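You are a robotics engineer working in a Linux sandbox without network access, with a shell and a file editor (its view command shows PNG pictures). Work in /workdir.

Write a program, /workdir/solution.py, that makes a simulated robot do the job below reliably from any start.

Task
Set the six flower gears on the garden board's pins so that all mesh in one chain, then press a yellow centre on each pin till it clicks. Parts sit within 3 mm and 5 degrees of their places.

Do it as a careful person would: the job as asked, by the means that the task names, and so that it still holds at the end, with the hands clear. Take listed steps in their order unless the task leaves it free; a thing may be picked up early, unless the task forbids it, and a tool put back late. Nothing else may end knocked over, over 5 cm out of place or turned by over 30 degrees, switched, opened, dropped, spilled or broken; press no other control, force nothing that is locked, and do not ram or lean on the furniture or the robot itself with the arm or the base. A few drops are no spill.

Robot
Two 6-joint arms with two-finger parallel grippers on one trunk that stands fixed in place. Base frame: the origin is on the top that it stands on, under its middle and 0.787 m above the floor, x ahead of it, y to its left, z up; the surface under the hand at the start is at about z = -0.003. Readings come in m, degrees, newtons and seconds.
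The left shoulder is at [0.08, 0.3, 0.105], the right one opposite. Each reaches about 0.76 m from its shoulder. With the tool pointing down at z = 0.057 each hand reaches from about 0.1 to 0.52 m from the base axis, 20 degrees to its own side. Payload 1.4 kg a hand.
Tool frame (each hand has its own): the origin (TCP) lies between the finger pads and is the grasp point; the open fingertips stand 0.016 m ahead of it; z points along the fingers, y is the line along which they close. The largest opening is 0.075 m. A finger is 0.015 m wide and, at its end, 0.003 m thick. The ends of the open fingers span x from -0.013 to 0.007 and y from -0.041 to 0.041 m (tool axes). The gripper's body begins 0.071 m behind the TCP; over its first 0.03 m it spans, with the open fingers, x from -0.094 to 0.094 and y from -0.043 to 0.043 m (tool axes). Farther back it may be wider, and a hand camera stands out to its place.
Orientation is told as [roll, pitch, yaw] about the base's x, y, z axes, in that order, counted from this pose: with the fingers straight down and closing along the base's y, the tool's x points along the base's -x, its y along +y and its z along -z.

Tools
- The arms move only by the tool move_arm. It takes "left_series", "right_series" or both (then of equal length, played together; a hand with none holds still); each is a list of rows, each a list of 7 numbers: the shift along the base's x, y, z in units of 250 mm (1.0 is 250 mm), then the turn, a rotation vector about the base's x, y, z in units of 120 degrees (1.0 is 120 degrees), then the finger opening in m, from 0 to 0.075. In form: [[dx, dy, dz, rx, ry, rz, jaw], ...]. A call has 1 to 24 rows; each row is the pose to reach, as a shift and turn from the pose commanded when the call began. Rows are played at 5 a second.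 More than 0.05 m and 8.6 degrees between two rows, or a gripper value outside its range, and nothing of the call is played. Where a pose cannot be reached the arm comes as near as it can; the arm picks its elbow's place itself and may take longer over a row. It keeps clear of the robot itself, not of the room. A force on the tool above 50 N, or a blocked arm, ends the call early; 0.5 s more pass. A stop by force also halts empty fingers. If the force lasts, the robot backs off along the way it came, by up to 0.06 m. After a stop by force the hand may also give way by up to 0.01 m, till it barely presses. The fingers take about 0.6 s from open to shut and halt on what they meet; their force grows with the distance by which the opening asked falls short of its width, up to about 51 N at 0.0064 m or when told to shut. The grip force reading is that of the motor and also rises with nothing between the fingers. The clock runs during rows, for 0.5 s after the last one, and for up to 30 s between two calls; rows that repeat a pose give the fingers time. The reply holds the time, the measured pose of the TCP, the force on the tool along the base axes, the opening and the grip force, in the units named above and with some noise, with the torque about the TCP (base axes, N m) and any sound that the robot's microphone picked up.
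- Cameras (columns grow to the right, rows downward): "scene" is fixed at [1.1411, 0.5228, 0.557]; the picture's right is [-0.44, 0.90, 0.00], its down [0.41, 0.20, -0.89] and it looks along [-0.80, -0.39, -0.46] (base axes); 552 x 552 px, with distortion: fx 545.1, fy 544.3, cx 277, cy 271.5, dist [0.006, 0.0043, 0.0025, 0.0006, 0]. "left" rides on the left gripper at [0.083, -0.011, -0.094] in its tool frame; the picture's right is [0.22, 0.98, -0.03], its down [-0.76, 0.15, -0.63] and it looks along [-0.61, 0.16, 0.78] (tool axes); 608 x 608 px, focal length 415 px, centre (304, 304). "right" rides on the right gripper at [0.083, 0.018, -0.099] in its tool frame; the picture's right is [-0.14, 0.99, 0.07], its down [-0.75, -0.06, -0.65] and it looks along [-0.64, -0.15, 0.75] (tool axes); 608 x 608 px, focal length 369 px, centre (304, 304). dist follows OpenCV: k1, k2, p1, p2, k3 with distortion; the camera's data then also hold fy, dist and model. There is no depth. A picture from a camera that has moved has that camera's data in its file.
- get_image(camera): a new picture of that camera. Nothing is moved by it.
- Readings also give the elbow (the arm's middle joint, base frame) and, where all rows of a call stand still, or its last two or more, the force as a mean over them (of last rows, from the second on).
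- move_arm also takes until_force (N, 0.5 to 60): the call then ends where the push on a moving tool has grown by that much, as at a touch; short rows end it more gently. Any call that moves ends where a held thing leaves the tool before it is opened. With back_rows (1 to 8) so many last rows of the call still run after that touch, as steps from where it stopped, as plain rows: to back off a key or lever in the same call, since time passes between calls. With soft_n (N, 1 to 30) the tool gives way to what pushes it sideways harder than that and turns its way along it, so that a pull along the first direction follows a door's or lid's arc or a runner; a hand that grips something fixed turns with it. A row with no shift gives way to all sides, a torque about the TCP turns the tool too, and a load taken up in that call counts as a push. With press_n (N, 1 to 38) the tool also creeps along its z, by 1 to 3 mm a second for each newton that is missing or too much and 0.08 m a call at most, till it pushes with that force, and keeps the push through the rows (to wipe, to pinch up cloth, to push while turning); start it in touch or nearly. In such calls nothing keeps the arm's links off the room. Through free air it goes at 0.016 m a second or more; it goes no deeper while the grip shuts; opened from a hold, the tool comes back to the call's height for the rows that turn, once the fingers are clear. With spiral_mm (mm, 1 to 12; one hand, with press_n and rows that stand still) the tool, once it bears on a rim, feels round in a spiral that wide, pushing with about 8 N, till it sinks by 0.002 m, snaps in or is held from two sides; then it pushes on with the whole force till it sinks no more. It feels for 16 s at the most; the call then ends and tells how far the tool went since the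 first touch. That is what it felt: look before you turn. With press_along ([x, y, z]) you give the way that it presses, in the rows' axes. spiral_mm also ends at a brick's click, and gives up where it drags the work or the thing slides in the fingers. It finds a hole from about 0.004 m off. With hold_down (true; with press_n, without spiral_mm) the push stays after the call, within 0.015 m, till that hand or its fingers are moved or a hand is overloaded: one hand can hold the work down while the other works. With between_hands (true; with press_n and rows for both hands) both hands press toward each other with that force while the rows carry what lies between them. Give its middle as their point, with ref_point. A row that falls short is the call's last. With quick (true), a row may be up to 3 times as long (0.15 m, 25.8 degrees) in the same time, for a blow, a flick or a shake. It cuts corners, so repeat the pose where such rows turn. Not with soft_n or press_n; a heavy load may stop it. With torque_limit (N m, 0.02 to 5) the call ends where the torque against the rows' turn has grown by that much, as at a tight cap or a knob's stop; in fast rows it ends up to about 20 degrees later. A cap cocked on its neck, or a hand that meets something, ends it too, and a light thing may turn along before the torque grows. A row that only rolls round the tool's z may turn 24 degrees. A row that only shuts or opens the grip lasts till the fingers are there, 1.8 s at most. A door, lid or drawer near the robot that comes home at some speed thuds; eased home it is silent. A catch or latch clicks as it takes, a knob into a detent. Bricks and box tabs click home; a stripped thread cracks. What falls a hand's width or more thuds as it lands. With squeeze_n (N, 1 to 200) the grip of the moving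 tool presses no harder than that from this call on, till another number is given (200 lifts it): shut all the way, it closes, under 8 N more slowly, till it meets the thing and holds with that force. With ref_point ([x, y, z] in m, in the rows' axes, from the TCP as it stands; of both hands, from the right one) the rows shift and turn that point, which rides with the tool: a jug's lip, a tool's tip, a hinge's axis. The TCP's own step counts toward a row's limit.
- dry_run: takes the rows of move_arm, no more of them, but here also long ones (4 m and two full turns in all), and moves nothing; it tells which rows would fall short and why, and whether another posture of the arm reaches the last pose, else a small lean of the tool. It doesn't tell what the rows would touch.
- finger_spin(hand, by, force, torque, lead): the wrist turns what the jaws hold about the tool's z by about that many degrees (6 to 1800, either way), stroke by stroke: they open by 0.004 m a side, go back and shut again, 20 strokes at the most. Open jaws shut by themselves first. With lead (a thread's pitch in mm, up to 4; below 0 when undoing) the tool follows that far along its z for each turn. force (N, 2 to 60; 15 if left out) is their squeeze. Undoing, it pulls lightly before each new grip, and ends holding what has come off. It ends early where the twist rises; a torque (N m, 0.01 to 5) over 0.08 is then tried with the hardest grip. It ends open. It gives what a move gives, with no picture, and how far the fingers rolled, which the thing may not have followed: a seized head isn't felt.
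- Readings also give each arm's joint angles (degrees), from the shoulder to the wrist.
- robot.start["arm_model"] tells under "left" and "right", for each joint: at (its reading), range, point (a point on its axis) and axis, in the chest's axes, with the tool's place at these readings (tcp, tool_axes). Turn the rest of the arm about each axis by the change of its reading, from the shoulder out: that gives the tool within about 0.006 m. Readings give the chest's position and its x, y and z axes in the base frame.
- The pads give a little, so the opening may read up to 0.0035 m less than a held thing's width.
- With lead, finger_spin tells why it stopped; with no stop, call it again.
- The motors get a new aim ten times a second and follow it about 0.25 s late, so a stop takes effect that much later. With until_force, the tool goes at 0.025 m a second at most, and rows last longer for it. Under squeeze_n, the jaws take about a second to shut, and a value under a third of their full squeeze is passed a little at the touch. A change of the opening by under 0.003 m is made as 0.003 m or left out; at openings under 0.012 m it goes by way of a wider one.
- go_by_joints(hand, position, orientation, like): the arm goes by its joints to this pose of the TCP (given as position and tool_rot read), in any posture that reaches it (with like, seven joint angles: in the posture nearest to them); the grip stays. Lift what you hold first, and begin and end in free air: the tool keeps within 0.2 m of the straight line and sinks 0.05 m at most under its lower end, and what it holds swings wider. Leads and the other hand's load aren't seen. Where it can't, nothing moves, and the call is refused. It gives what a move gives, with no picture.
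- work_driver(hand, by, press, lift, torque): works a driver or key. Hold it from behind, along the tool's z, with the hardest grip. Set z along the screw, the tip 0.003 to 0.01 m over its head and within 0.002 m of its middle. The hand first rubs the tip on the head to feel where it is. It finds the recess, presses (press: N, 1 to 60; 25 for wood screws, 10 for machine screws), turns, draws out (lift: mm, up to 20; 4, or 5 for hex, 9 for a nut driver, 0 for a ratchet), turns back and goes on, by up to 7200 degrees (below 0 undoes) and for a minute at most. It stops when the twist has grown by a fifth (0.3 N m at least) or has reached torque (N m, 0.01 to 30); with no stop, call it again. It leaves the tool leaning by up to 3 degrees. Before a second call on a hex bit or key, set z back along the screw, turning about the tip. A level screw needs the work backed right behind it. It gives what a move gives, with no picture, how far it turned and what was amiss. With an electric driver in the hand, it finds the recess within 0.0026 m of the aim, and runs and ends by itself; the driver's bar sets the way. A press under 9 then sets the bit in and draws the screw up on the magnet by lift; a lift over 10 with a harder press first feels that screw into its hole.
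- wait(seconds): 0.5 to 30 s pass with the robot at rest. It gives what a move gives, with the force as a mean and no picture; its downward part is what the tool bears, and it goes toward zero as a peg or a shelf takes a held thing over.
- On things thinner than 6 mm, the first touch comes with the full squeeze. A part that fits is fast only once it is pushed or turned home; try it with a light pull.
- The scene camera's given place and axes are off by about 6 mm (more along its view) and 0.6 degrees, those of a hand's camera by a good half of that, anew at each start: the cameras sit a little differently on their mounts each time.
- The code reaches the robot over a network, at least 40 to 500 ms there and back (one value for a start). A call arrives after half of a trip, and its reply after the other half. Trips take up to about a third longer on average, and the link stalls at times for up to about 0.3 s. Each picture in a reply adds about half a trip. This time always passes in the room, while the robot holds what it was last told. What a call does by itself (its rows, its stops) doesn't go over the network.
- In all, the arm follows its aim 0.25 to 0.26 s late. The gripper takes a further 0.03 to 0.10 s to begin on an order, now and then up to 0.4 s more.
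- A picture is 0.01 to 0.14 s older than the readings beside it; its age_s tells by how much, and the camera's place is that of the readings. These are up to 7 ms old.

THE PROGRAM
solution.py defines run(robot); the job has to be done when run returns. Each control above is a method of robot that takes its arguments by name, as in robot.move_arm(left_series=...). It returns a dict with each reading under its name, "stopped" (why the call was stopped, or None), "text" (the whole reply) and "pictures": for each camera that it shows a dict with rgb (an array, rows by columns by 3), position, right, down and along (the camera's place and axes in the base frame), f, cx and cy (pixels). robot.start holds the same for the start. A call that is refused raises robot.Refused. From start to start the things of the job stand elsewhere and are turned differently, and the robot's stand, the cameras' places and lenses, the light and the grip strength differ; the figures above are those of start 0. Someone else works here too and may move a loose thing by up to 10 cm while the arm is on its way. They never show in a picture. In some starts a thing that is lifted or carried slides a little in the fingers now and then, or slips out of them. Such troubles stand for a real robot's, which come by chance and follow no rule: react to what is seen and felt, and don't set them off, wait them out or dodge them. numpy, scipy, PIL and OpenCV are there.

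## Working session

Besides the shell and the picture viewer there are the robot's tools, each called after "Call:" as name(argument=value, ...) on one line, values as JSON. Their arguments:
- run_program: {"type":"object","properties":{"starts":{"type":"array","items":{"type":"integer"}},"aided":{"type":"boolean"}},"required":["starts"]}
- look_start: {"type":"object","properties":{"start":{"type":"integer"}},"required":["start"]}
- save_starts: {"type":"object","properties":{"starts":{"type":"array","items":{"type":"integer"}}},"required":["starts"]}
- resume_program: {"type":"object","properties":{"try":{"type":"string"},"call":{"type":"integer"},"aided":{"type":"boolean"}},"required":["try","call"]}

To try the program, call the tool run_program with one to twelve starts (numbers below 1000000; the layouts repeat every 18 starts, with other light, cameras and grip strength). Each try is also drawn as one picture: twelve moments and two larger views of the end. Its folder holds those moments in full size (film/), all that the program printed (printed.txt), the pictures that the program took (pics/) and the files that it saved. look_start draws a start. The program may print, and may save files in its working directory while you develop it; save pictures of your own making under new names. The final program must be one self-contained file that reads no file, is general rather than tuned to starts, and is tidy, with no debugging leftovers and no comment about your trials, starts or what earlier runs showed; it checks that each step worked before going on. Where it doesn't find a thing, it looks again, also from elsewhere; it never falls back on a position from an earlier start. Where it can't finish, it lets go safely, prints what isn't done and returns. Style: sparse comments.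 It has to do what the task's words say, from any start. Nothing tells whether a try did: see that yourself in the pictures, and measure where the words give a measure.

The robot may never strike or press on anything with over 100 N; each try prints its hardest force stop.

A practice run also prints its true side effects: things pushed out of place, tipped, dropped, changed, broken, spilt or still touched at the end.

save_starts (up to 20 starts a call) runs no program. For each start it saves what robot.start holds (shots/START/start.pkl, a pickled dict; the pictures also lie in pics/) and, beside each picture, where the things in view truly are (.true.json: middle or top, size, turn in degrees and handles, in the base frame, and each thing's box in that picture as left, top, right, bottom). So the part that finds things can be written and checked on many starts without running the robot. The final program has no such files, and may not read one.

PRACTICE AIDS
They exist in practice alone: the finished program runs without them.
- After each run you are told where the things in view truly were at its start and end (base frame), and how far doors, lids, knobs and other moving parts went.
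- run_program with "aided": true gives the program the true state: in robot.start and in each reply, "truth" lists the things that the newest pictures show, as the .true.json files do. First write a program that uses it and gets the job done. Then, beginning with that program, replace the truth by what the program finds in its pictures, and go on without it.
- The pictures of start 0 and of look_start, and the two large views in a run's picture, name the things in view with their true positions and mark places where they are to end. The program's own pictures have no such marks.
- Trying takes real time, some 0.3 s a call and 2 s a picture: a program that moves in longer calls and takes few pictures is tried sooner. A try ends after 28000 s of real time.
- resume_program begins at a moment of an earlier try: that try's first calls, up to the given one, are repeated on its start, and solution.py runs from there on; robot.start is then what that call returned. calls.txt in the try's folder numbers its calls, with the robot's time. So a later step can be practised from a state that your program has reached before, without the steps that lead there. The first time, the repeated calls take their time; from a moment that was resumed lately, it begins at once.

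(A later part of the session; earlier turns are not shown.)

```bash
cd /workdir && cat src/kin.py src/view.py src/board.py
```

```text
"""Sets six flower gears on the garden board's pins so that they mesh, then clicks a yellow centre onto each pin.

The hand cameras survey the table and map the board, and the arms are calibrated against that map.
Every pick and placement is then steered by the hand's camera and checked with it.
"""
import math
from itertools import permutations, product
from types import SimpleNamespace as Record

import cv2
import numpy as np

UP = np.array([0.0, 0.0, 1.0])
FINGERS_DOWN = np.diag([-1.0, 1.0, -1.0])
RAD = math.pi / 180
MM = 0.001


class Trouble(Exception):
    """A step that did not work."""


# ---------------------------------------------------------------- geometry

def length(v):
    return np.linalg.norm(v, axis=-1)


def unit(v):
    return np.asarray(v, float) / (length(v)[..., None] + 1e-12)


def wrap(angle, period=360.0):
    return (angle + period / 2) % period - period / 2


def bearing(v):
    return math.atan2(v[1], v[0]) / RAD


def rot(v):
    return cv2.Rodrigues(np.asarray(v, float))[0]


def rotvec(R):
    return cv2.Rodrigues(np.ascontiguousarray(R))[0].ravel()


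def spin(degrees):
    return rot(UP * degrees * RAD)


def frame(R=None, p=(0, 0, 0)):
    T = np.eye(4)
    if R is not None:
        T[:3, :3] = R
    T[:3, 3] = p
    return T


def inv(T):
    return frame(T[:3, :3].T, -T[:3, :3].T @ T[:3, 3])


def apply(T, p):
    return np.asarray(p, float) @ T[:3, :3].T + T[:3, 3]


def nudged(T, x):
    return T @ frame(rot(x[3:6]), x[:3])


def raised(T, height):
    return frame(None, UP * height) @ T


def slant(T):
    return math.acos(np.clip(T[2, 2], -1, 1)) / RAD


def circle(count, start=0.0):
    a = start + np.arange(count) * 2 * math.pi / count
    return np.c_[np.cos(a), np.sin(a), np.zeros(count)]


def box(xs, ys, zs):
    return np.array([[x, y, z] for x in xs for y in ys for z in zs], float)


def cylinder(radius, low, high, x=0.0):
    return np.vstack([circle(16) * radius + [x, 0, z] for z in (low, high)])


def flat3(xy, z=0.0):
    xy = np.asarray(xy, float)[..., :2]
    return np.concatenate([xy, np.full(xy.shape[:-1] + (1,), z)], -1)


def tool_axes(yaw, lean):
    """Fingers down, leaning outward by lean, facing yaw (degrees)."""
    return spin(yaw) @ rot([0, -lean * RAD, 0]) @ FINGERS_DOWN


def fit(residuals, x, rounds=6, eps=1e-5):
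    """Gauss-Newton; residuals(x) gives (data under a Cauchy loss, priors)."""
    x = np.array(x, float)
    for _ in range(rounds):
        data, prior = residuals(x)
        r = np.r_[data, prior]
        J = np.array([np.concatenate(residuals(x + d)) - r for d in np.eye(len(x)) * eps]).T / eps
        w = np.r_[1 / (1 + (data / 2) ** 2), np.ones(len(prior))]
        H = J.T @ (J * w[:, None]) + 1e-9 * np.eye(len(x))
        step = np.linalg.solve(H, -J.T @ (w * r))
        x += step
        if step @ H @ step < 0.01:
            break
    return x, np.linalg.inv(H)


class Chain:
    """One arm's kinematics; angles in degrees."""
    JOINTS = [0, 1, 3, 4, 5, 6]
    # Joint offsets (degrees), sag (degrees per N m), the foot's shift and tilt, and the gripper's seat on the wrist.
    ERROR_SPREAD = np.r_[1, 0.5, 0.5, 3.5, 2, 3, 0.04, 0.08, 0.15, 0.5, 16 * MM, 8 * MM, 4 * MM, 0.4 * RAD, 0.9 * RAD,
                         [0.3 * MM] * 3, [0.3 * RAD] * 3]
    SAG = np.array([0.05, 0.11, 0.23, 0.4])

    def __init__(self, model, chest):
        self.at = np.array(model["at"])[self.JOINTS]
        self.range = np.array(model["range"], float)[self.JOINTS]
        self.point = np.array(model["point"])[self.JOINTS] + chest
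        self.axis = unit(np.array(model["axis"])[self.JOINTS])
        self.skew = np.cross(np.eye(3), self.axis[:, None])
        u, _, vt = np.linalg.svd(np.array(model["tool_axes"]).T)
        self.tool = frame(u @ vt, np.array(model["tcp"]) + chest)
        self.foot = flat3(self.point[0])

    def forward(self, q):
        """The tool's pose, and each joint's place and axis."""
        a = ((q - self.at) * RAD)[:, None, None]
        turns = np.eye(3) + np.sin(a) * self.skew + (1 - np.cos(a)) * (self.skew @ self.skew)
        R, t, points, axes = np.eye(3), np.zeros(3), np.empty((6, 3)), np.empty((6, 3))
        for j in range(6):
            points[j], axes[j] = R @ self.point[j] + t, R @ self.axis[j]
            R = R @ turns[j]
            t = points[j] - R @ self.point[j]
        return frame(R, t) @ self.tool, points, axes

    def motions(self, q):
        """The tool's pose, and its shift and turn per radian of each joint."""
        T, points, axes = self.forward(q)
        arm = T[:3, 3] - points
        return T, np.hstack([axes[:, [1, 2, 0]] * arm[:, [2, 0, 1]] - axes[:, [2, 0, 1]] * arm[:, [1, 2, 0]], axes])

    def solve(self, T, q):
        weight = np.array([1, 1, 1, 0.2, 0.2, 0.2])
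        for _ in range(20):
            now, J = self.motions(q)
            e = np.concatenate([T[:3, 3] - now[:3, 3], rotvec(T[:3, :3] @ now[:3, :3].T)]) * weight
            if e @ e < 1e-9:
                return q
            J = J * weight
            step = J @ np.linalg.solve(J.T @ J + 1e-5 * np.eye(6), e) / RAD
            new = np.clip(q + step * min(1.0, 30 / np.abs(step).max()), self.range[:, 0] - 2, self.range[:, 1] + 2)
            if np.abs(new - q).max() < 1e-4:
                break
            q = new
        return None

    def offsets(self, q, error):
        T, p, axes = self.forward(q)
        centres = np.array([(p[1] + p[2]) / 2, (p[2] + p[3]) / 2, p[4], apply(T, [-0.04, 0, -0.09])])
        weights = np.array([12, 9, 7, 8])[:, None]
        levers = [((centres[j - 1:] - p[j]) * weights[j - 1:]).sum(0) for j in (1, 2, 3, 4)]
        torques = np.array([a[1] * m[0] - a[0] * m[1] for a, m in zip(axes[1:5], levers)])
        return error[:6] + np.r_[0, (error[6:10] + self.SAG) * torques, 0]

    def stand(self, error):
        R = rot([error[13], error[14], 0])
        return frame(R, self.foot - R @ self.foot + error[10:13])

    def true_pose(self, q, error):
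        return self.stand(error) @ nudged(self.forward(q + self.offsets(q, error))[0], error[15:])

    def readings_for(self, goal, error, near):
        true = self.solve(inv(self.stand(error)) @ goal @ inv(nudged(frame(), error[15:])), near)
        return None if true is None else true - self.offsets(true - error[:6], error)


# ---------------------------------------------------------------- pictures

def sample(image, uv):
    flat = np.nan_to_num(uv.reshape(-1, 2)).astype(np.float32)
    count = len(flat)
    grid = np.zeros((count // 1024 + 1, 1024, 2), np.float32)
    grid.reshape(-1, 2)[:count] = flat
    out = cv2.remap(image, grid, None, cv2.INTER_LINEAR, borderMode=cv2.BORDER_REPLICATE)
    return out.reshape((-1,) + image.shape[2:])[:count].reshape(uv.shape[:-1] + image.shape[2:])


def peak(response, steps, reach=1.5):
    """Sub-pixel place and height of the maximum along the last axis."""
    top = response.max(-1, keepdims=True)
    near = np.abs(steps - steps[response.argmax(-1)][..., None]) <= reach
    w = np.maximum(response - 0.6 * top, 0) * near + 1e-9 * near
    return (w * steps).sum(-1) / w.sum(-1), top[..., 0]


def blur(image, sigma):
    return cv2.GaussianBlur(image, (0, 0), sigma)


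def grow(mask, radius):
    disc = cv2.getStructuringElement(cv2.MORPH_ELLIPSE, (2 * radius + 1,) * 2)
    return cv2.dilate(mask.astype(np.uint8), disc) > 0


def shrink(mask, radius):
    return ~grow(~mask, radius)


class View:
    def __init__(self, picture, arm=None):
        self.arm, self.q = arm, arm and arm.q
        self.rgb = np.ascontiguousarray(picture["rgb"], np.uint8)
        self.size = np.array(self.rgb.shape[1::-1])
        self.f = np.array([picture["f"], picture.get("fy", picture["f"])])
        self.centre = np.array([picture["cx"], picture["cy"]]) - 0.5
        u, _, vt = np.linalg.svd(np.array([picture["right"], picture["down"], picture["along"]]).T)
        self.pose = frame(u @ vt, picture["position"])
        self.smooth = blur(self.rgb.astype(np.float32), 0.7)
        self.clear = np.ones(self.rgb.shape[:2], bool)
        self.hue, self.sat, self.val = cv2.split(cv2.cvtColor(blur(self.smooth, 0.8), cv2.COLOR_RGB2HSV))

    def update(self):
        self.pose = self.arm.pose(self.q) @ self.arm.mount

    def pixels(self, p):
        return self.f * p[..., :2] / np.maximum(p[..., 2:], 1e-3) + self.centre

    def project(self, p):
        return self.pixels(apply(inv(self.pose), p))

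    def rays(self, uv):
        return flat3((np.asarray(uv, float) - self.centre) / self.f, 1.0)

    def on_plane(self, uv, z, pose=None):
        pose = self.pose if pose is None else pose
        d = self.rays(uv) @ pose[:3, :3].T
        return pose[:3, 3] + d * (z - pose[2, 3]) / np.minimum(d[..., 2:], -1e-3)

    def lookup(self, mask, uv, margin=2):
        inside = ((uv >= margin) & (uv <= self.size - 1 - margin)).all(-1)
        ij = np.clip(np.round(uv), 0, self.size - 1).astype(int)
        return inside & mask[ij[..., 1], ij[..., 0]]

    def sees(self, uv, margin=2):
        return self.lookup(self.clear, uv, margin)

    def cover(self, hulls):
        """Mask of convex bodies, each given by its corners in the camera's frame."""
        mask = np.zeros(self.rgb.shape[:2], np.uint8)
        for hull in hulls:
            hull = hull[hull[:, 2] > 0.01]
            if len(hull) > 2:
                cv2.fillConvexPoly(mask, cv2.convexHull(np.round(self.pixels(hull)).astype(np.int32)), 1)
        return mask > 0

    def hide(self, hulls):
        self.clear = self.clear & ~grow(self.cover(hulls), 3)

    def normals(self, p, tangent):
        uv = self.pixels(p)
        t = self.pixels(p + 1e-4 * tangent) - uv
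        t /= np.linalg.norm(t, axis=-1, keepdims=True) + 1e-12
        return uv, np.stack([t[..., 1], -t[..., 0]], -1)


# ---------------------------------------------------------------- the gripper in its own camera

FINGER_OUTLINE = np.array([[-33.4, 0.75, -15], [-7, 0, 16.5], [5.25, 0, 15.5], [5.25, 2.5, 16.1], [5.1, 6.3, -4]]) * MM
FINGER_SECTIONS = [(16.5, -7, 5.5, 3), (-16, -35, 6, 9), (-50, -60, 9, 27), (-75, -68, 10, 26)]


def gripper_hulls(width):
    sections = [box((back, front), (0, thick), (z,)) * MM + [0, width / 2, 0]
                for z, back, front, thick in FINGER_SECTIONS]
    fingers = [np.vstack(pair) * [1, side, 1] for pair in zip(sections, sections[1:]) for side in (1, -1)]
    return fingers + [box((-0.07, 0.012), (-0.055, 0.055), (-0.068, -0.12))]


def find_mount(view, mount, width):
    """The camera's true place on the gripper, from the outline of the fingers."""
    shares = [np.linspace(0.1, 0.9, n)[:, None] for n in (14, 6, 4, 12)]
    pieces = list(zip(FINGER_OUTLINE, FINGER_OUTLINE[1:], shares))
    outline = np.vstack([a + t * (b - a) for a, b, t in pieces]) + [0, width / 2, 0]
    tangent = np.vstack([unit(b - a) + 0 * t for a, b, t in pieces])
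    outline, tangent = np.array([outline, outline * [1, -1, 1]]), np.array([tangent, tangent * [-1, 1, -1]])
    grey = view.smooth.mean(2)
    level = np.log(grey + 20)
    shifts = np.mgrid[-26:27, -26:27].reshape(2, -1).T[:, None]
    steps = np.arange(-4, 4.1, 0.25)
    x = np.zeros(6)
    for coarse in (True, False, False):
        to_camera = inv(nudged(mount, x))
        uv, n = view.normals(apply(to_camera, outline), tangent @ to_camera[:3, :3].T)
        for k in range(2 if coarse else 0):
            contrast = sample(level, uv[k] + shifts + 2 * n[k]) - sample(level, uv[k] + shifts - 2 * n[k])
            uv[k] += shifts[np.minimum(contrast, 0.5).sum(1).argmax()]
        line = uv[..., None, :] + steps[:, None] * n[..., None, :]
        offset, _ = peak(sample(grey, line + 0.7 * n[..., None, :]) - sample(grey, line - 0.7 * n[..., None, :]), steps)
        edge = uv + offset[..., None] * n

        def residuals(y):
            miss = ((view.pixels(apply(inv(nudged(mount, y)), outline)) - edge) * n).sum(-1)
            return miss.ravel() / 0.5, y / [0.003, 0.003, 0.005, 0.006, 0.006, 0.006]

        x, _ = fit(residuals, x)
    return nudged(mount, x), np.abs(residuals(x)[0]).mean()


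# ---------------------------------------------------------------- the board

# Sizes are those of a set whose gears have a module of 5 mm; the set's scale is measured.
PRINT_HALF = np.array([146.7, 81.85]) * MM
WASHER_RADIUS, WASHER_HEIGHT = 8.5 * MM, 1.0 * MM
PIN_RADIUS, PIN_HEIGHT, BOARD_HEIGHT = 3.8 * MM, 32.8 * MM, 25 * MM
DARK, LIGHT, WASHER = 0, 1, 2


def greenness(rgb):
    return (rgb[..., 1] - np.maximum(rgb[..., 0], rgb[..., 2])) / (rgb[..., 1] + 15)


def looks_green(view):
    return (view.hue > 70) & (view.hue < 148) & (view.sat > 0.18)


def print_mask(view, region):
    """The board's green print, where it reaches into region, and how green it is."""
    green = greenness(blur(view.smooth, 0.8))
    seed = region & view.clear & looks_green(view)
    if seed.sum() < 300:
        return np.zeros_like(seed), 0.0
    level = np.median(green[seed])
    mask = shrink((green > 0.35 * level) & (view.hue < 158) & (view.sat > 0.45 * np.median(view.sat[seed])), 1)
    count, labels = cv2.connectedComponents((grow(mask, 1) & view.clear).astype(np.uint8))
    inside, area = np.bincount(labels[seed], minlength=count), np.bincount(labels.ravel())
    keep = (inside > 100) & (inside > 0.3 * area)
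    keep[0] = False
    return keep[labels], level


def print_edges(view, mask):
    contours, _ = cv2.findContours(mask.astype(np.uint8), cv2.RETR_EXTERNAL, cv2.CHAIN_APPROX_NONE)
    rims = [c[:, 0].astype(float) for c in contours if len(c) > 30]
    if not rims:
        return np.zeros((0, 2)), np.zeros((0, 2))
    uv = np.vstack(rims)[::5]
    t = np.vstack([np.roll(c, -5, 0) - np.roll(c, 5, 0) for c in rims])[::5]
    length = np.linalg.norm(t, axis=1, keepdims=True) + 1e-9
    n = np.c_[-t[:, 1], t[:, 0]] / length
    steps = np.arange(-3, 3.1, 0.25)
    line = uv[:, None] + steps[:, None] * n[:, None]
    tint = view.smooth[..., 1] - view.smooth[..., 0]
    offset, height = peak(sample(tint, line - n[:, None]) - sample(tint, line + n[:, None]), steps)
    good = (sample(tint, uv + 3 * n) < 0) & view.sees(uv + 4 * n, 3) & view.sees(uv - 4 * n, 3)
    good &= (height > 8) & (length[:, 0] > 9)
    return (uv + offset[:, None] * n)[good], n[good]


def maxima(response, floor, spacing):
    rows, cols = np.nonzero((response > floor) & (response >= cv2.dilate(response, np.ones((spacing, spacing)))))
    order = np.argsort(-response[rows, cols])
    return np.c_[cols, rows][order]


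def mesh_distances(colours):
    teeth = np.array([GEARS[colour][0] for colour in colours])
    return (teeth[1:] + teeth[:-1]) * MODULE / 2


def board_doubt(sight):
    """How far the board's pose may be off by this sight: shifts and turns in its own axes."""
    R, p = sight.camera[:3, :3], sight.camera[:3, 3]
    J = np.block([[R, np.cross(p, R.T).T], [np.zeros((3, 3)), R]])
    return np.sqrt(np.diag(J @ sight.cov @ J.T))


def print_rectangle(view, near):
    """The area, pose and scale of the green print round the point near, from this view alone."""
< truncated lines 392-406 >
...IGHT
        self.half = PRINT_HALF * scale
        self.marks, self.kinds = np.zeros((0, 3)), np.zeros(0, int)
        self.pins, self.colours = np.zeros((0, 3)), []

    def rescale(self, factor):
        self.scale, self.half = self.scale * factor, self.half * factor
        self.marks, self.pins, self.pin_height = self.marks * factor, self.pins * factor, self.pin_height * factor

    def beyond(self, points):
        return (np.abs(apply(inv(self.pose), points)[..., :2]) - self.half).max(-1)

    def share_seen(self, view):
        uv = view.project(apply(self.pose, box(*[np.linspace(-h, h, 9) for h in self.half], (0,))))
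        return view.sees(uv).mean()

    def place(self, sight):
        """Lays the board level where the sight has it; returns how far that moved it."""
        seen, old = sight.view.pose @ inv(sight.camera), self.pose
        middle = self.marks[sight.index].mean(0)
        R = spin(bearing(seen[:3, 0]))
        self.pose = frame(R, flat3(apply(seen, middle) - R @ middle, old[2, 3]))
        return length(apply(self.pose, self.marks) - apply(old, self.marks)).max()

    def choose_pins(self, sights):
        """Takes the pins from the map and gives each the gear that its neighbours' distances call for, in chain order."""
        votes = self.votes * (self.kinds == WASHER) * (np.abs(self.marks[:, 1]) < 0.67 * self.half[1])
        if (votes > 0).sum() < len(GEARS):
            raise Trouble("not all pins of the board are in view")
        pins = flat3(self.marks[np.argsort(-votes)[:len(GEARS)]])
        pins = pins[np.argsort(pins[:, 0])]

        def misfit(colours):
            return np.abs(length(np.diff(pins, axis=0)) - self.scale * mesh_distances(colours)).max()

        colours = min(permutations(GEARS), key=misfit)
        if misfit(colours) > 1.2 * MM:
            raise Trouble("the gears don't fit the pins as they were seen")
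        order = -1 if colours[0] == CRANKED else 1
        self.pins, self.colours = pins[::order], colours[::order]
        heights = np.concatenate([self.pin_heights(sight) for sight in sights])
        self.pin_height = np.median(heights) if len(heights) > 3 else PIN_HEIGHT * self.scale
        dbg('pins', self.colours, misfit(colours) / MM, len(heights), self.scale, self.part_scale().round(3).tolist())

    def part_scale(self):
        across = length(np.diff(self.pins, axis=0)).sum() / mesh_distances(self.colours).sum()
        return np.array([across, across, self.pin_height / PIN_HEIGHT])

    def pin_heights(self, sight):
        view, to_camera = sight.view, inv(sight.camera)
        tint, heights = view.smooth @ np.float32([-1, 2, -1]), np.arange(25, 42, 0.1) * MM
        away = self.pins + UP * PIN_HEIGHT - sight.camera[:3, 3]
        far_side = self.pins + unit(flat3(away)) * 0.85 * PIN_RADIUS * self.scale
        line = view.pixels(apply(to_camera, far_side[:, None] + UP * heights[:, None]))
        up = unit(line[:, -1:] - line[:, :1])
        height, rise = peak(sample(tint, line + up) - sample(tint, line - up), heights, 1.2 * MM)
        return height[view.sees(line).all(1) & (rise > 10) & (length(line[:, -1] - line[:, 0]) > 11)]

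    def rim_points(self, view, to_camera, image, centres, radii, count):
        """Steepest rise of image along spokes round each centre."""
        spokes = circle(count)
        line = view.pixels(apply(to_camera, centres[:, None, None] + spokes[:, None] * radii[:, None]))
        out = line[:, :, -1] - line[:, :, 0]
        out /= np.linalg.norm(out, axis=-1, keepdims=True) + 1e-9
        rise = sample(image, line + out[:, :, None]) - sample(image, line - out[:, :, None])
        radius, height = peak(rise * (1 - 30 * (radii - radii[0])), radii, 1.2 * MM)
        rim = spokes * radius[..., None]
        return rim[..., :2], height, view.pixels(apply(to_camera, centres[:, None] + rim)) + 2.5 * out

    def flecks(self, view, to_camera, mask, centres, sign):
        shade = sign * np.log(view.smooth @ np.float32([0.45, 0.35, 0.2]) + 10)
        good = np.ones(len(centres), bool)
        for _ in range(2):
            rim, height, outside = self.rim_points(view, to_camera, shade, centres, np.arange(0.5, 9.5, 0.2) * MM, 20)
            x, y = rim[..., 0] / MM, rim[..., 1] / MM
            A = np.stack([x * x, x * y, y * y, x, y], -1)
            k = np.linalg.solve(A.transpose(0, 2, 1) @ A + 1e-9 * np.eye(5), A.sum(1)[..., None])
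            miss = np.sqrt(((A @ k - 1) ** 2).mean((1, 2))) / 2
            a, b, c, d, e = k[..., 0].T
            det = np.maximum(4 * a * c - b * b, 1e-9)
            shift = np.c_[b * e - 2 * c * d, b * d - 2 * a * e] / det[:, None]
            good &= np.abs(shift).max(1) < 5
            centres = centres + flat3(np.clip(shift, -5, 5)) * MM
        typical = np.median(height, 1)
        good &= (miss < 0.075) & (typical > 0.03) & (height.min(1) > 0.25 * typical)
        good &= (view.lookup(mask, outside).mean(1) > 0.85) & view.sees(outside).all(1)
        return centres[good]

    def washers(self, view, to_camera, mask, centres):
        rgb = view.smooth
        tint = (2 * rgb[..., 1] - rgb[..., 0] - rgb[..., 2]) / blur(rgb[..., 1] + 10, 5)
        eye, size = inv(to_camera)[:3, 3], WASHER_RADIUS * self.scale
        spokes, found = circle(48)[:, :2], []
        for centre in flat3(centres, WASHER_HEIGHT * self.scale / 2):
            for span in (0.35, 0.2):
                radii = size * np.linspace(1 - span, 1 + span, 31)
                rim, height, outside = (v[0] for v in self.rim_points(view, to_camera, tint, centre[None], radii, 48))
                use = view.lookup(mask, outside) & (spokes @ unit((centre - eye)[:2]) < 0.78)
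                use &= height > max(0.03, 0.35 * np.percentile(height, 80))
                A, radius, w = np.c_[spokes, np.ones(48)], np.linalg.norm(rim, axis=1), use * 1.0
                for _ in range(4):
                    k = np.linalg.lstsq(A * w[:, None], radius * w, rcond=None)[0]
                    w = use / np.sqrt(1 + ((A @ k - radius) / (0.3 * MM)) ** 2)
                centre = centre + flat3(k)
            if (use & (np.abs(A @ k - radius) < 0.6 * MM)).sum() >= 27 and abs(k[2] / size - 1) < 0.15:
                found.append(centre)
        return np.array(found).reshape(-1, 3)

    def features(self, view, camera, mask):
        """Pixels and kinds of the flecks and washers in view."""
        step, corner = 0.8 * MM, -self.half - 0.02
        to_camera = inv(camera)
        grid = np.stack(np.meshgrid(*[np.arange(c, -c, step) for c in corner]), -1)
        uv = view.pixels(apply(to_camera, flat3(grid)))
        top, green, seen = sample(view.smooth, uv), view.lookup(mask, uv).astype(np.float32), view.sees(uv)
        shade = np.log(top @ np.float32([0.45, 0.35, 0.2]) + 10)
        spot = (blur(shade, 2.2) - blur(shade, 5)) * (blur(green, 7) > 0.5) * seen
        r = np.hypot(*np.mgrid[-18:19, -18:19]) * step / (WASHER_RADIUS * self.scale)
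        inner, outer = (r > 0.45) & (r < 0.9), (r > 1.15) & (r < 1.45)
        tint = np.clip((2 * top[..., 1] - top[..., 0] - top[..., 2]) / (top[..., 1] + 10), 0, None)
        tint = np.minimum(tint / (0.8 * np.median(tint[green > 0]) + 1e-6), 1) if green.any() else green
        ring = cv2.filter2D(tint * green, -1, outer / outer.sum()) - cv2.filter2D(tint, -1, inner / inner.sum())
        pixels, kinds = [], []
        for kind, response, floor in ((DARK, -spot, 0.02), (LIGHT, spot, 0.015), (WASHER, ring * seen, 0.35)):
            centres = flat3(corner + step * maxima(response, floor, 15 if kind == WASHER else 7)[:120])
            if len(centres) and kind == WASHER:
                centres = self.washers(view, to_camera, mask, centres[:12])
            elif len(centres):
                centres = self.flecks(view, to_camera, mask, centres, 1 if kind == DARK else -1)
            for i, c in enumerate(centres):
                if i == 0 or np.linalg.norm(centres[:i] - c, axis=1).min() > 2 * MM:
                    pixels.append(view.pixels(apply(to_camera, c)))
                    kinds.append(kind)
        return np.array(pixels).reshape(-1, 2), np.array(kinds, int)

    def edge_misses(self, view, camera, uv, side, half=None):
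        half = self.half if half is None else half
        ends = apply(inv(camera), flat3(np.array([[1, -1], [1, 1], [-1, 1], [-1, -1], [1, -1]]) * half))
        lines = np.cross(ends[:-1], ends[1:])
        lines *= view.f[0] / np.linalg.norm(lines[:, :2], axis=1, keepdims=True)
        return (view.rays(uv) * lines[side]).sum(1)

    def match_edges(self, view, camera, uv, n, slack):
        along = np.c_[-n[:, 1], n[:, 0]]
        p = view.on_plane(uv, 0, camera)
        t = view.on_plane(uv + along, 0, camera) - p
        facing = (np.arctan2(t[:, 1], t[:, 0]) / RAD + 90) / 90
        side = np.round(facing).astype(int) % 4
        good = (np.abs(facing - np.round(facing)) < 0.25) & ((np.abs(p[:, :2]) - self.half).max(1) < 0.02 + slack * MM)
        good &= np.abs(self.edge_misses(view, camera, uv, side)) < slack
        return uv[good], side[good]

    def match_marks(self, view, camera, uv, kinds, slack):
        if not len(uv) or not len(self.marks):
            return np.zeros(0, int), np.zeros(0, int)
        gap = np.linalg.norm(uv[:, None] - view.pixels(apply(inv(camera), self.marks)), axis=2)
        gap[kinds[:, None] != self.kinds] = 1e9
        seen = np.nonzero(gap.min(1) < slack)[0]
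        return seen, gap.argmin(1)[seen]

    def slides(self, view, camera, uv, kinds, reach):
        """Camera poses, slid along the board, that lay most features on the map."""
        points, options = view.on_plane(uv, 0, camera), []
        i, j = np.nonzero(kinds[:, None] == self.kinds)
        for turn in np.arange(-4, 4.1, 2) if len(i) else ():
            R, middle = rot(UP * turn * RAD), points.mean(0)
            turned = frame(R, middle - R @ middle)
            gaps = flat3(self.marks[j] - apply(turned, points)[i])
            gaps = gaps[np.linalg.norm(gaps, axis=1) < reach]
            if len(gaps):
                votes = np.exp(-(np.linalg.norm(gaps[:, None] - gaps, axis=2) / (2.5 * MM)) ** 2).sum(1)
                options.append((votes.max(), frame(None, gaps[votes.argmax()]) @ turned @ camera))
        return [pose for _, pose in sorted(options, key=lambda o: -o[0])[:2]]

    def locate(self, view, guess, shift=0.005, turn=1.5):
        """The camera's pose over the board, from a guess good to about shift (m) and turn (degrees)."""
        corners = box(*[np.linspace(-h, h, 9) for h in self.half + shift], (0,))
        mask, _ = print_mask(view, view.cover([apply(inv(guess), corners)]))
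        rim, normals = print_edges(view, mask)
        spread = np.r_[[shift] * 3, [turn * RAD] * 3]

        def solve(x, edges, marks, pixels, noise):
            def residuals(y):
                camera = nudged(guess, y)
                miss = (view.pixels(apply(inv(camera), marks)) - pixels).ravel()
                return np.r_[self.edge_misses(view, camera, *edges) / (noise + 0.8), miss / noise], y / spread
            return fit(residuals, x, 4)

        x, none = np.zeros(6), np.zeros((0, 3))
        for slack in [s for s in (120, 60, 30, 15, 6) if s < 15 + 4000 * shift]:
            x, _ = solve(x, self.match_edges(view, nudged(guess, x), rim, normals, slack), none, none[:, :2], slack / 6)
        rough = nudged(guess, x)
        uv, kinds = self.features(view, rough, mask)
        best = None
        for camera in [rough] + self.slides(view, rough, uv, kinds, 0.01 + 2 * shift):
            change = inv(guess) @ camera
            x = np.r_[change[:3, 3], rotvec(change[:3, :3])]
            for slack in (8, 4, 2):
                edges = self.match_edges(view, nudged(guess, x), rim, normals, slack + 0.5)
                seen, index = self.match_marks(view, nudged(guess, x), uv, kinds, slack)
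                x, cov = solve(x, edges, self.marks[index], uv[seen], slack / 6)
            camera = nudged(guess, x)
            seen, index = self.match_marks(view, camera, uv, kinds, 1.5)
            if best is None or len(seen) > len(best.seen):
                best = Record(view=view, camera=camera, cov=cov, edges=edges, uv=uv, kinds=kinds, seen=seen, index=index)
            if len(seen) >= 0.8 * len(uv):
                break
        return best

    def absorb(self, sight):
        fresh = np.setdiff1d(np.arange(len(sight.uv)), self.match_marks(sight.view, sight.camera, sight.uv, sight.kinds, 4)[0])
        for i in fresh:
            z = WASHER_HEIGHT * self.scale / 2 if sight.kinds[i] == WASHER else 0.0
            mark = sight.view.on_plane(sight.uv[i], z, sight.camera)
            if (np.abs(mark[:2]) < self.half).all():
                self.marks, self.kinds = np.vstack([self.marks, mark]), np.r_[self.kinds, sight.kinds[i]]

    def adjust(self, sights, least):
        """Bundle adjustment of the map and the sights; drops marks seen in fewer than least sights."""
        def rematch():
            for s in sights:
                s.seen, s.index = self.match_marks(s.view, s.camera, s.uv, s.kinds, 3)
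            return np.bincount(np.concatenate([s.index for s in sights]), minlength=len(self.marks))

        keep = rematch() >= least
        self.marks, self.kinds = self.marks[keep], self.kinds[keep]
        self.votes = rematch()
        size = 2 * len(self.marks) + 1
        for _ in range(3):
            H, g, blocks = np.eye(size) / 0.01 ** 2, np.zeros(size), []
            H[-1, -1] = 1 / (0.5 * MM) ** 2
            for s in sights:
                def misses(x):
                    camera = nudged(s.camera, x)
                    marks = s.view.pixels(apply(inv(camera), self.marks[s.index] + [x[6], x[7], 0])) - s.uv[s.seen]
                    edges = self.edge_misses(s.view, camera, *s.edges, self.half + [0, x[8]])
                    return np.r_[marks.ravel() / 0.3, edges / 1.2, x[:3] / 0.02, x[3:6] / 0.1]

                r = misses(np.zeros(9))
                w = 1 / np.sqrt(1 + (r / 2) ** 2)
                J = np.array([misses(d) - r for d in np.eye(9) * 1e-6]).T / 1e-6 * w[:, None]
                shared, rows = np.zeros((len(r), size)), np.arange(2 * len(s.index))
                shared[:, -1] = J[:, 8]
                for k in (0, 1):
                    shared[rows, 2 * np.repeat(s.index, 2) + k] = J[rows, 6 + k]
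                own = np.linalg.pinv(J[:, :6])
                reduced = shared - J[:, :6] @ (own @ shared)
                H, g = H + reduced.T @ reduced, g - reduced.T @ (r * w)
                blocks.append((own, r * w, shared))
            step = np.linalg.solve(H, g)
            self.marks = self.marks + flat3(step[:-1].reshape(-1, 2))
            self.half = self.half + [0, step[-1]]
            for s, (own, r, shared) in zip(sights, blocks):
                s.camera, s.cov = nudged(s.camera, -own @ (r + shared @ step)), own @ own.T
```

```bash
cd /workdir && cat src/parts.py
```

```text
# ---------------------------------------------------------------- gears and centres

MODULE = 5 * MM
DISC, HUB_TOP, HUB_RADIUS, BORE_RADIUS = 7.4 * MM, 20.2 * MM, 10.95 * MM, 4.35 * MM
CRANK_ARM, CRANK_RADIUS, CRANK_TOP = 28 * MM, 5.7 * MM, 34 * MM
TOOTH = np.array([[-6.25, 3.0], [0.0, 3.2], [4.0, 1.1]]) * MM
STRIPE = np.array([12.2, -1.3, 1.35]) * MM
CAP_RADIUS, CAP_WALL, CAP_TOP = 10.5 * MM, 10 * MM, 17 * MM
GEARS = {"white": (8, None), "blue": (10, 213), "pink": (11, 326), "orange": (12, 22), "purple": (14, 270),
         "red": (16, 355)}
CRANKED = "red"
STRIPE_EDGE, TOP_EDGE, OUTLINE, HUB_EDGE, BORE_EDGE = range(5)


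def hue_match(view, hue, width):
    return np.exp(-(((view.hue - hue + 180) % 360 - 180) / width) ** 4)


class Gear:
    def __init__(self, colour, scale):
        self.name, self.scale = colour + " gear", scale
        self.teeth, self.hue = GEARS[colour]
        self.crank = colour == CRANKED
        self.step = 2 * math.pi / self.teeth
        pitch = self.teeth * MODULE / 2
        self.radius, self.height = (pitch + TOOTH[2, 0]) * scale[0], HUB_TOP * scale[2]
        self.grip_width, self.grip_floor, self.seat_height = 2 * HUB_RADIUS * scale[0], DISC * scale[2], 1.5 * MM
        flank = TOOTH + [pitch, 0]
        self.outline = self.around(np.vstack([flank * [1, -1], flank[::-1]]))
        self.posts = [cylinder(HUB_RADIUS, DISC, HUB_TOP) * scale]
        if self.crank:
            self.posts.append(cylinder(CRANK_RADIUS, DISC, CRANK_TOP, CRANK_ARM) * scale)

        middle, length = (pitch + STRIPE[1] + STRIPE[0]) / 2, (pitch + STRIPE[1] - STRIPE[0]) / 2
        a = np.array([0, 30, 60, 90, 120, 150, 180, 210, 240, 270, 300, 330]) * RAD
        stripe = self.around(np.c_[middle + length * np.cos(a), STRIPE[2] * np.sin(a)], DISC)
        stripe_way = self.around(np.c_[-length * np.sin(a), STRIPE[2] * np.cos(a)])
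        side = np.roll(self.outline, -1, 0) - self.outline
        tip = np.arange(len(side)) % 6 == 2
        rim = np.vstack([(self.outline + t * side)[m] for t, m in ((0.3, ~tip), (0.7, ~tip), (0.5, tip))])
        rim_way = np.vstack([side[~tip], side[~tip], side[tip]])
        ring, ring_way = circle(24), circle(24, math.pi / 2)
        groups = [(stripe, stripe_way, STRIPE_EDGE), (rim + UP * DISC * scale, rim_way, TOP_EDGE),
                  (rim, rim_way, OUTLINE), ((ring * HUB_RADIUS + UP * HUB_TOP) * scale, ring_way, HUB_EDGE),
                  ((ring * BORE_RADIUS + UP * (HUB_TOP - MM)) * scale, ring_way, BORE_EDGE)]
        self.edge = np.vstack([g[0] for g in groups])
        self.way = np.vstack([g[1] / np.linalg.norm(g[1], axis=1, keepdims=True) for g in groups])
        self.group = np.concatenate([[g[2]] * len(g[0]) for g in groups])

        between = np.array([math.cos(self.step / 2), math.sin(self.step / 2)])
        self.probes = [self.around([[middle + k * length, 0] for k in (-0.5, 0.1, 0.65)], DISC),
                       self.around([[pitch + 2 * MM, 0]], DISC),
                       self.around([between * (pitch + MM), [pitch + 8 * MM, 0]], DISC),
                       (circle(5) * 2 * MM + UP * (HUB_TOP - MM)) * scale]

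    def around(self, xy, z=0.0):
        return np.vstack([flat3(xy, z) @ rot(UP * k * self.step).T for k in range(self.teeth)]) * self.scale

    def hulls(self):
        return [cylinder(self.radius * 1.02, 0, self.grip_floor)] + self.posts

    def colour(self, view):
        if self.hue is None:
            low = view.smooth.min(2)
            return np.clip(np.log((low + 10) / blur(low + 10, 25)) * 3, 0, 1) * np.clip(2.5 - 7 * view.sat, 0, 1)
        floor = {22: 0.4, 355: 0.35}.get(self.hue, 0.15)
        return hue_match(view, self.hue, 17 if floor > 0.2 else 26) * np.clip((view.sat - floor) / 0.25, 0, 1)

    def stripes(self, view):
        """An image in which the petals' stripes are bright."""
        r, g, b = cv2.split(np.log(view.smooth + 25))
        return 4 * ((r + g) / 2 - b) if self.hue is None else {213: r, 22: b}.get(self.hue, g)

    def search(self, view, pose, reach, tilts):
        """Likely poses near pose, by a template's score."""
        size = view.f[0] * MM / np.linalg.norm(pose[:3, 3])
        stripes, colour, shade = self.stripes(view), blur(self.colour(view), 0.8 * size), np.log(view.val + 10)
        ridge = np.clip((blur(stripes, 0.9 * size) - blur(stripes, 2.5 * size)) / 0.12, -1, 1)
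        hole = np.clip((blur(shade, 5 * size) - blur(shade, 1.5 * size)) / 0.2, -1, 1)
        maps = [m * view.clear for m in (ridge, 0.5 * colour - 0.25, 0.25 - 0.5 * colour, 0.2 * hole)]

        def best(centre, spins, span, count):
            shifts = box(*[np.linspace(-span, span, count)] * 2, (0,)) @ pose[:3, :3].T
            R = np.array([centre[:3, :3] @ rot(UP * s) for s in spins])
            score = 0
            for image, points in zip(maps, self.probes):
                p = (points @ R.transpose(0, 2, 1) + centre[:3, 3]).astype(np.float32)
                score = score + sample(image, view.pixels(p[:, None] + shifts[:, None].astype(np.float32))).mean(2)
            i, j = np.unravel_index(score.argmax(), score.shape)
            return score[i, j], frame(R[i], centre[:3, 3] + shifts[j])

        spins = (np.arange(8) - 4) / 8 * self.step
        found = [best(pose, spins, reach, 2 * math.ceil(reach / (1.6 * MM)) + 1)]
        for tilt in tilts:
            found.append(best(found[0][1] @ frame(rot(tilt), UP * self.radius * np.linalg.norm(tilt)), spins, 6 * MM, 9))
        found.sort(key=lambda f: -f[0])
        return [best(p, spins[1:] / 4, 1.4 * MM, 5)[1] for _, p in found[:3]]

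    def turn_to_crank(self, view, pose):
        wood = hue_match(view, 28, 16) * (view.sat > 0.2) * view.clear
        post = np.array([[CRANK_ARM, 0, z] for z in np.linspace(DISC + 2 * MM, CRANK_TOP, 9)]) * self.scale
        weight = np.linspace(2, 0.3, 9)
        options = [pose @ frame(rot(UP * k * self.step)) for k in range(self.teeth)]
        return max(options, key=lambda p: sample(wood, view.pixels(apply(p, post))) @ weight)

    def refine(self, view, start, prior, spread):
        stripes, colour, x = self.stripes(view), self.colour(view), np.zeros(11)
        size = view.f[0] * MM / np.linalg.norm(start[:3, 3])
        for reach, noise in ((max(3, 2 * size), 1.0), (max(2.5, 1.2 * size), 0.6), (2, 0.4), (2, 0.4)):
            pose = nudged(start, x)
            uv, n = view.normals(apply(pose, self.edge), -self.way @ pose[:3, :3].T)
            body = np.zeros(view.clear.shape, np.uint8)
            for z in np.linspace(0, self.grip_floor, 9):
                cv2.fillPoly(body, [np.round(view.pixels(apply(pose, self.outline + UP * z))).astype(np.int32)], 1)
            posts = [grow(view.cover([apply(pose, p)]), 2) for p in self.posts]
            use = view.sees(uv) & ((self.group >= HUB_EDGE) | ~view.lookup(posts[0], uv))
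            use &= (self.group != OUTLINE) | ~view.lookup(body > 0, uv + 2 * n)
            if self.crank:
                use &= ~view.lookup(posts[1], uv)
            if use.mean() < 0.25 or use[self.group == STRIPE_EDGE].mean() < 0.1:
                return None
            uv, n, group, points = uv[use], n[use], self.group[use], self.edge[use]
            steps = np.arange(-reach, reach + 0.1, 0.25)
            line, half = uv[:, None] + steps[:, None] * n[:, None], 0.8 * n[:, None]
            inner, outer = sample(view.smooth, line - half), sample(view.smooth, line + half)
            response = np.linalg.norm(inner - outer, axis=2) / (inner.mean((1, 2)) + 20)[:, None]
            for kind, image in ((STRIPE_EDGE, stripes), (BORE_EDGE, -view.val), (OUTLINE, colour if self.hue else None)):
                if image is not None:
                    rows = group == kind
                    fall = sample(image, (line - half)[rows]) - sample(image, (line + half)[rows])
                    response[rows] = fall if kind == STRIPE_EDGE and not self.hue else response[rows] * (fall > 0)
            offset, height = peak(response, steps)
            good = (height > 0.06) & (np.abs(offset) < reach - 0.4)
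            edge = uv + offset[:, None] * n
            sigma = noise * np.array([1, 1.5, 2, 1.5, 1.5])[group]

            def residuals(y):
                moved = nudged(start, y)
                miss = ((view.pixels(apply(moved, points)) - edge) * n).sum(1) + y[6:][group]
                off = inv(prior) @ moved
                return (miss / sigma)[good], np.r_[np.r_[off[:3, 3], off[:2, 2]] / spread, y[6:] / 0.3]

            x, _ = fit(residuals, x, 3)
        close = np.zeros(len(good), bool)
        close[good] = np.abs(residuals(x)[0] * sigma[good]) < 0.45 + 0.12 * size
        quality = (close[group == STRIPE_EDGE].mean() + close[group != STRIPE_EDGE].mean()) / 2
        return Record(pose=nudged(start, x), quality=quality, seen=use.mean(),
                      debug=(np.nonzero(use)[0][good], edge[good], n[good], x[6:]))

    def locate(self, view, guess, spread, reach, loose=False):
        """The gear's pose in the camera's frame; spread is the guess's doubt (x, y, z, two tilts)."""
        slope = 5.5 * MM / self.radius
        tilts = np.vstack([circle(8) * slope, circle(4) * slope / 2])
        best = None
        for options in ([], tilts)[:1 + loose]:
            for pose in self.search(view, guess, reach, options):
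                if self.crank and loose:
                    pose = self.turn_to_crank(view, pose)
                found = self.refine(view, pose, guess, np.array(spread))
                if found and (best is None or found.quality > best.quality):
                    best = found
            if best and best.quality > 0.7:
                break
        return best


class Cap:
    name, crank = "yellow centre", False

    def __init__(self, scale):
        self.scale = scale
        self.radius, self.height = CAP_RADIUS * scale[0], CAP_TOP * scale[2]
        self.grip_width, self.grip_floor, self.seat_height = 2 * self.radius, 0.0, 23.5 * MM * scale[2]
        dome = [(CAP_RADIUS * math.cos(a), CAP_WALL + (CAP_TOP - CAP_WALL) * math.sin(a))
                for a in np.linspace(0, 1.5, 10)]
        self.skin = np.vstack([circle(48) * r + UP * z for r, z in [(CAP_RADIUS, 0.0)] + dome]) * scale

    def hulls(self):
        return [self.skin[::3]]

    def colour(self, view):
        return hue_match(view, 50, 20) * view.sat

    def locate(self, view, guess, spread, reach, loose=False):
        colour, n = self.colour(view), circle(40)[:, :2]
        size = view.f[0] * MM / np.linalg.norm(guess[:3, 3])

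        def rim(pose):
            return self.skin[(view.pixels(apply(pose, self.skin)) @ n.T).argmax(0)]

        shifts = box(*[np.linspace(-reach, reach, 2 * math.ceil(reach / MM) + 1)] * 2, (0,))
        uv = view.pixels(apply(guess, rim(guess) + shifts[:, None]))
        gap = (1 + size) * n
        contrast = np.clip(sample(colour, uv - gap) - sample(colour, uv + gap), -0.2, 0.2) * view.sees(uv)
        start, x = guess @ frame(None, shifts[contrast.sum(1).argmax()]), np.zeros(3)
        for span in (2 + size, 2 + size / 2, 2):
            pose = start @ frame(None, x)
            points = rim(pose)
            uv = view.pixels(apply(pose, points))
            steps = np.arange(-span, span + 0.1, 0.25)
            line, half = uv[:, None] + steps[:, None] * n[:, None], 0.8 * n[:, None]
            fall = sample(colour, line - 2 * half) - sample(colour, line + 2 * half)
            change = np.linalg.norm(sample(view.smooth, line - half) - sample(view.smooth, line + half), axis=2)
            offset, height = peak(change * np.clip(2 * fall / (fall.max(1, keepdims=True) + 0.02), 0, 1), steps)
            use = view.sees(uv)
            good = use & (height > 5) & (fall.max(1) > 0.06)
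            if good.sum() < 10:
                return None
            edge = uv + offset[:, None] * n

            def residuals(y):
                miss = ((view.pixels(apply(start, points + y)) - edge) * n).sum(1)
                return miss[good] / 0.7, apply(inv(guess) @ start, y) / spread[:3]

            x, _ = fit(residuals, x, 3)
        close = np.abs(residuals(x)[0] * 0.7) < 0.6 + 0.12 * size
        pose = start @ frame(None, x)
        filled = sample(colour, 0.5 * (uv + uv.mean(0)))[use].mean() > 0.4
        return Record(pose=pose, quality=filled * close.sum() / use.sum(), seen=use.mean(),
                      debug=(np.nonzero(good)[0], edge[good], n[good], x))
```

```bash
cd /workdir && cat src/arm.py
```

```text
# ---------------------------------------------------------------- the arms

OPEN = 0.075
LIMITS = np.array([[-125, 100], [-60, 112], [20, 168], [-85, 85], [30, 150], [-112, 112]])
READY = np.array([0, 25, 75, 80, 90, 0.0])
STIFFNESS = np.array([80, 80, 80, 10, 10, 10]) * RAD


def within_limits(q, margin):
    return q is not None and ((q > LIMITS[:, 0] + margin) & (q < LIMITS[:, 1] - margin)).all()


def string_of_balls(a, b, radius, count):
    return np.c_[np.linspace(a, b, count), np.full(count, radius)]


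def gripper_balls(width, eye):
    corners = [box((back, (back + front) / 2, front), (0, thick), (z,)) * MM + [0, width / 2, 0]
               for z, back, front, thick in FINGER_SECTIONS]
    finger = np.vstack([np.linspace(a, b, n) for a, b, n in zip(corners, corners[1:], (5, 3, 2))]).reshape(-1, 3)
    fingers = np.vstack([finger, finger * [1, -1, 1]])
    body = box((-0.08, -0.04, 0), (-0.04, 0, 0.04), (-0.078,))
    return np.vstack([np.c_[fingers, np.zeros(len(fingers))], np.c_[body, np.full(len(body), 0.025)],
                      string_of_balls([-0.044, 0, -0.11], [-0.044, 0, -0.19], 0.036, 3),
                      np.r_[eye[:3, 3] - 0.008 * eye[:3, 2], 0.018]])


class Arm:
    """Postures are joint readings; poses are where the tool truly is, by the calibration."""

    def __init__(self, robot, side):
        self.robot, self.side = robot, side
        self.chain = Chain(robot.start["arm_model"][side], np.array(robot.start["chest position"]))
        self.error, self.trim = np.zeros(len(Chain.ERROR_SPREAD)), np.zeros(6)
        self.jaw, self.held, self.grip = OPEN, None, None
        self.note(robot.start)
        self.aim = self.first = self.q
        view = View(robot.start["pictures"][side])
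        self.told_mount = inv(self.chain.forward(self.q)[0]) @ view.pose
        self.mount, self.mount_miss = find_mount(view, self.told_mount, self.width)

    def note(self, reply):
        roll, pitch, yaw = reply[self.side + "_tool_rot"]
        axes = spin(yaw) @ rot([0, pitch * RAD, 0]) @ rot([roll * RAD, 0, 0]) @ FINGERS_DOWN
        coarse = np.array(reply[self.side + "_joint angles"])[Chain.JOINTS]
        fine = self.chain.solve(frame(axes, reply[self.side + "_position"]), coarse)
        self.q = coarse if fine is None else fine
        self.width = reply[self.side + "_width"]
        self.load = np.r_[reply[self.side + "_contact_force"], reply[self.side + "_wrist_torque"]]
        self.reply = reply

    def pose(self, q=None):
        return self.chain.true_pose(self.q if q is None else q, self.error)

    def posture(self, goal, near=None, margin=0.0):
        """The joint readings that give the pose goal, or None."""
        if near is None:
            near = READY + np.eye(6)[0] * bearing(goal[:3, 3] - self.chain.foot) * self.chain.axis[0, 2]
        q = self.chain.readings_for(goal, self.error, near)
        if within_limits(q, margin) and self.room_at_foot(q) > 3 * MM * margin:
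            return q if within_limits(self.chain.solve(goal, q), margin) else None
        return None

    def room_at_foot(self, q):
        ends = apply(self.chain.forward(q)[0], [self.mount[:3, 3], np.zeros(3)])
        return clearance(np.c_[ends, [0.1, 0.1]], [solid(self.chain.foot, 0.115, 0)])

    def reach(self, goal):
        q = self.posture(goal, margin=-2.5)
        if q is None:
            raise Trouble(f"the {self.side} hand can't reach {goal[:3, 3].round(3)}")
        return q

    def balls(self, q, gripper):
        """Centres and radii of balls that fill the arm; gripper has those in the tool's frame."""
        T, p, _ = self.chain.forward(q + self.chain.offsets(q, self.error))
        stand = self.chain.stand(self.error)
        T, p = stand @ T, apply(stand, p)
        links = [string_of_balls(p[1], p[2], 0.04, 6)[1:], string_of_balls(p[2], p[3], 0.042, 6), np.r_[p[4], 0.055]]
        return np.vstack([np.c_[apply(T, gripper[:, :3]), gripper[:, 3]]] + links)

    def gripper(self):
        balls = gripper_balls(max(self.width, self.jaw), self.mount)
        if self.held is None:
            return balls
        skin = apply(self.grip, cylinder(self.held.radius, 0, self.held.height / 2))
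        return np.vstack([balls, np.c_[skin, np.zeros(len(skin))], np.r_[self.grip[:3, 3], 0]])

    def look(self):
        view = View(self.robot.get_image(camera=self.side)["pictures"][self.side], self)
        view.update()
        view.hide([apply(inv(self.mount), hull) for hull in gripper_hulls(self.width)])
        return view

    def held_hulls(self):
        return [apply(inv(self.mount) @ self.grip, hull) for hull in self.held.hulls()] if self.held else []

    def play(self, postures, **options):
        """Commands one posture a row."""
        for first in range(0, len(postures), 24):
            part = postures[first:first + 24]
            origin = self.chain.forward(self.aim)[0]
            poses = [self.chain.forward(q)[0] for q in part]
            rows = [np.r_[(T - origin)[:3, 3] / 0.25, rotvec(T[:3, :3] @ origin[:3, :3].T) / RAD / 120, self.jaw].tolist()
                    for T in poses]
            try:
                self.note(self.robot.move_arm(**{self.side + "_series": rows}, **options))
            except self.robot.Refused as refusal:
                raise Trouble(f"a move was refused: {refusal}")
            why = self.reply["stopped"] or next((key for key in self.reply if "out of reach" in key), None)
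            self.aim = self.q if why else part[-1]
            if why:
                raise Trouble(f"the {self.side} hand was stopped: {why}")

    def steps(self, stations, step):
        """Postures along straight lines in joint space, no more than step apart at the tool."""
        postures = []
        for a, b in zip(stations, stations[1:]):
            speeds = np.array([(b - a) * RAD @ self.chain.motions(q)[1] for q in np.linspace(a, b, 4)])
            count = max(length(speeds[:, :3]).max() / step, length(speeds[:, 3:]).max() / (7 * RAD), 1)
            postures += list(np.linspace(a, b, math.ceil(count) + 1)[1:])
        return postures

    def lifted(self, q, height, reach):
        """A posture over q at that height and within that reach, with as little extra lean as it takes."""
        T = self.pose(q)
        out = flat3(T[:3, 3]) - self.chain.foot
        for extra in range(0, 50, 6):
            axes = rot(np.cross(unit(out), UP) * extra * RAD) @ T[:3, :3]
            for radius in min(length(out), reach) - np.array([0, 0.03, 0.06]):
                found = self.posture(frame(axes, self.chain.foot + unit(out) * radius + UP * max(height, T[2, 3])), q)
                if found is not None:
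                    return found
        return q

    def route(self, goal, solids):
        """The lowest way to the posture goal that keeps clear of solids, or None."""
        gripper, best = self.gripper(), None
        ends = [self.balls(q, gripper) for q in (self.q, goal)]
        gaps = [clearance(end, solids) for end in ends]
        for height, reach in [(0, 1)] + [(h, r) for h in (0.11, 0.14, 0.18, 0.24, 0.3) for r in (1, 0.4, 0.3)]:
            over = [self.lifted(q, height, reach) for q in (self.q, goal)] if height else []
            postures = self.steps([self.aim] + over + [goal], 0.025 if self.held else 0.035)
            spare = 1.0
            for q in postures:
                balls = self.balls(q, gripper)
                needed = min([0.02] + [gap + 0.2 * length(balls[0] - end[0]) - 0.004 for gap, end in zip(gaps, ends)])
                spare = min(spare, clearance(balls, solids) - needed, 3 * (self.room_at_foot(q) + 0.008))
            if best is None or spare > best[0]:
                best = spare, postures
            if spare >= 0:
                break
        return best[1] if best[0] > -0.018 else None

    def travel(self, goal, solids):
        postures = self.route(goal, solids)
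        if postures is None:
            raise Trouble(f"no free way for the {self.side} arm")
        self.trim = np.zeros(6)
        self.play(postures + [goal])

    def glide(self, goal, step=6 * MM):
        """Goes straight to the pose goal."""
        start = self.pose()
        shift, turn = (goal - start)[:3, 3], rotvec(goal[:3, :3] @ start[:3, :3].T)
        count = math.ceil(max(length(shift) / step, length(turn) / (3 * RAD), 1))
        trim = self.trim * (shift[2] < 0)
        self.play([self.reach(frame(rot(turn * t) @ start[:3, :3], start[:3, 3] + shift * t)) + trim
                   for t in np.arange(1, count + 1) / count])

    def settle(self, goal):
        """Comes down onto goal with a fading wobble, so that the joints' friction leaves the same small error."""
        q, over = self.reach(goal), self.reach(raised(goal, 8 * MM))
        course = [(1, 0.7), (1, -0.6), (0.85, 0.45), (0.7, -0.3), (0.55, 0.2), (0.4, -0.1), (0.2, 0), (0, 0)]
        postures = [q + (over - q) * up + wobble * np.array([1, 0, 1, 1.5, 1.5, 1.5]) + self.trim for up, wobble in course]
        self.play(self.steps([self.aim, postures[0]], 0.015) + postures[1:])
        self.trim = np.clip(self.trim + 0.6 * (q - self.q), -1.5, 1.5)

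    def press(self, place, force):
        """Held up at the pose place, pushes straight down: each soft joint is led on by its torque over its stiffness."""
        q = self.reach(place)
        true = self.chain.solve(place, q)
        lead = np.clip(-force * self.chain.motions(true)[1][:, 2] / STIFFNESS,
                       LIMITS[:, 0] - 2.5 - np.minimum(q, true), LIMITS[:, 1] + 2.5 - np.maximum(q, true))
        self.play(self.steps([self.aim, q + lead], 8 * MM) + [q + lead] * 2)

    def set_jaw(self, jaw, **options):
        self.jaw = float(np.clip(jaw, 0, OPEN))
        self.play([self.aim] * 2, **options)


def solid(place, top, radius, half=(0, 0), yaw=0.0):
    """An upright rounded box that reaches down without end."""
    return [place[0], place[1], top, radius, half[0], half[1], math.cos(yaw * RAD), math.sin(yaw * RAD)]


def clearance(balls, solids):
    x, y, top, radius, half_x, half_y, cos, sin = np.asarray(solids).T
    dx, dy = balls[:, :1] - x, balls[:, 1:2] - y
    u, v = np.abs(dx * cos + dy * sin) - half_x, np.abs(dy * cos - dx * sin) - half_y
    beside = np.hypot(np.maximum(u, 0), np.maximum(v, 0)) + np.minimum(np.maximum(u, v), 0) - radius
    above = balls[:, 2:3] - top
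    gaps = np.hypot(np.maximum(beside, 0), np.maximum(above, 0)) + np.minimum(np.maximum(beside, above), 0)
    return (gaps - balls[:, 3:]).min()
```

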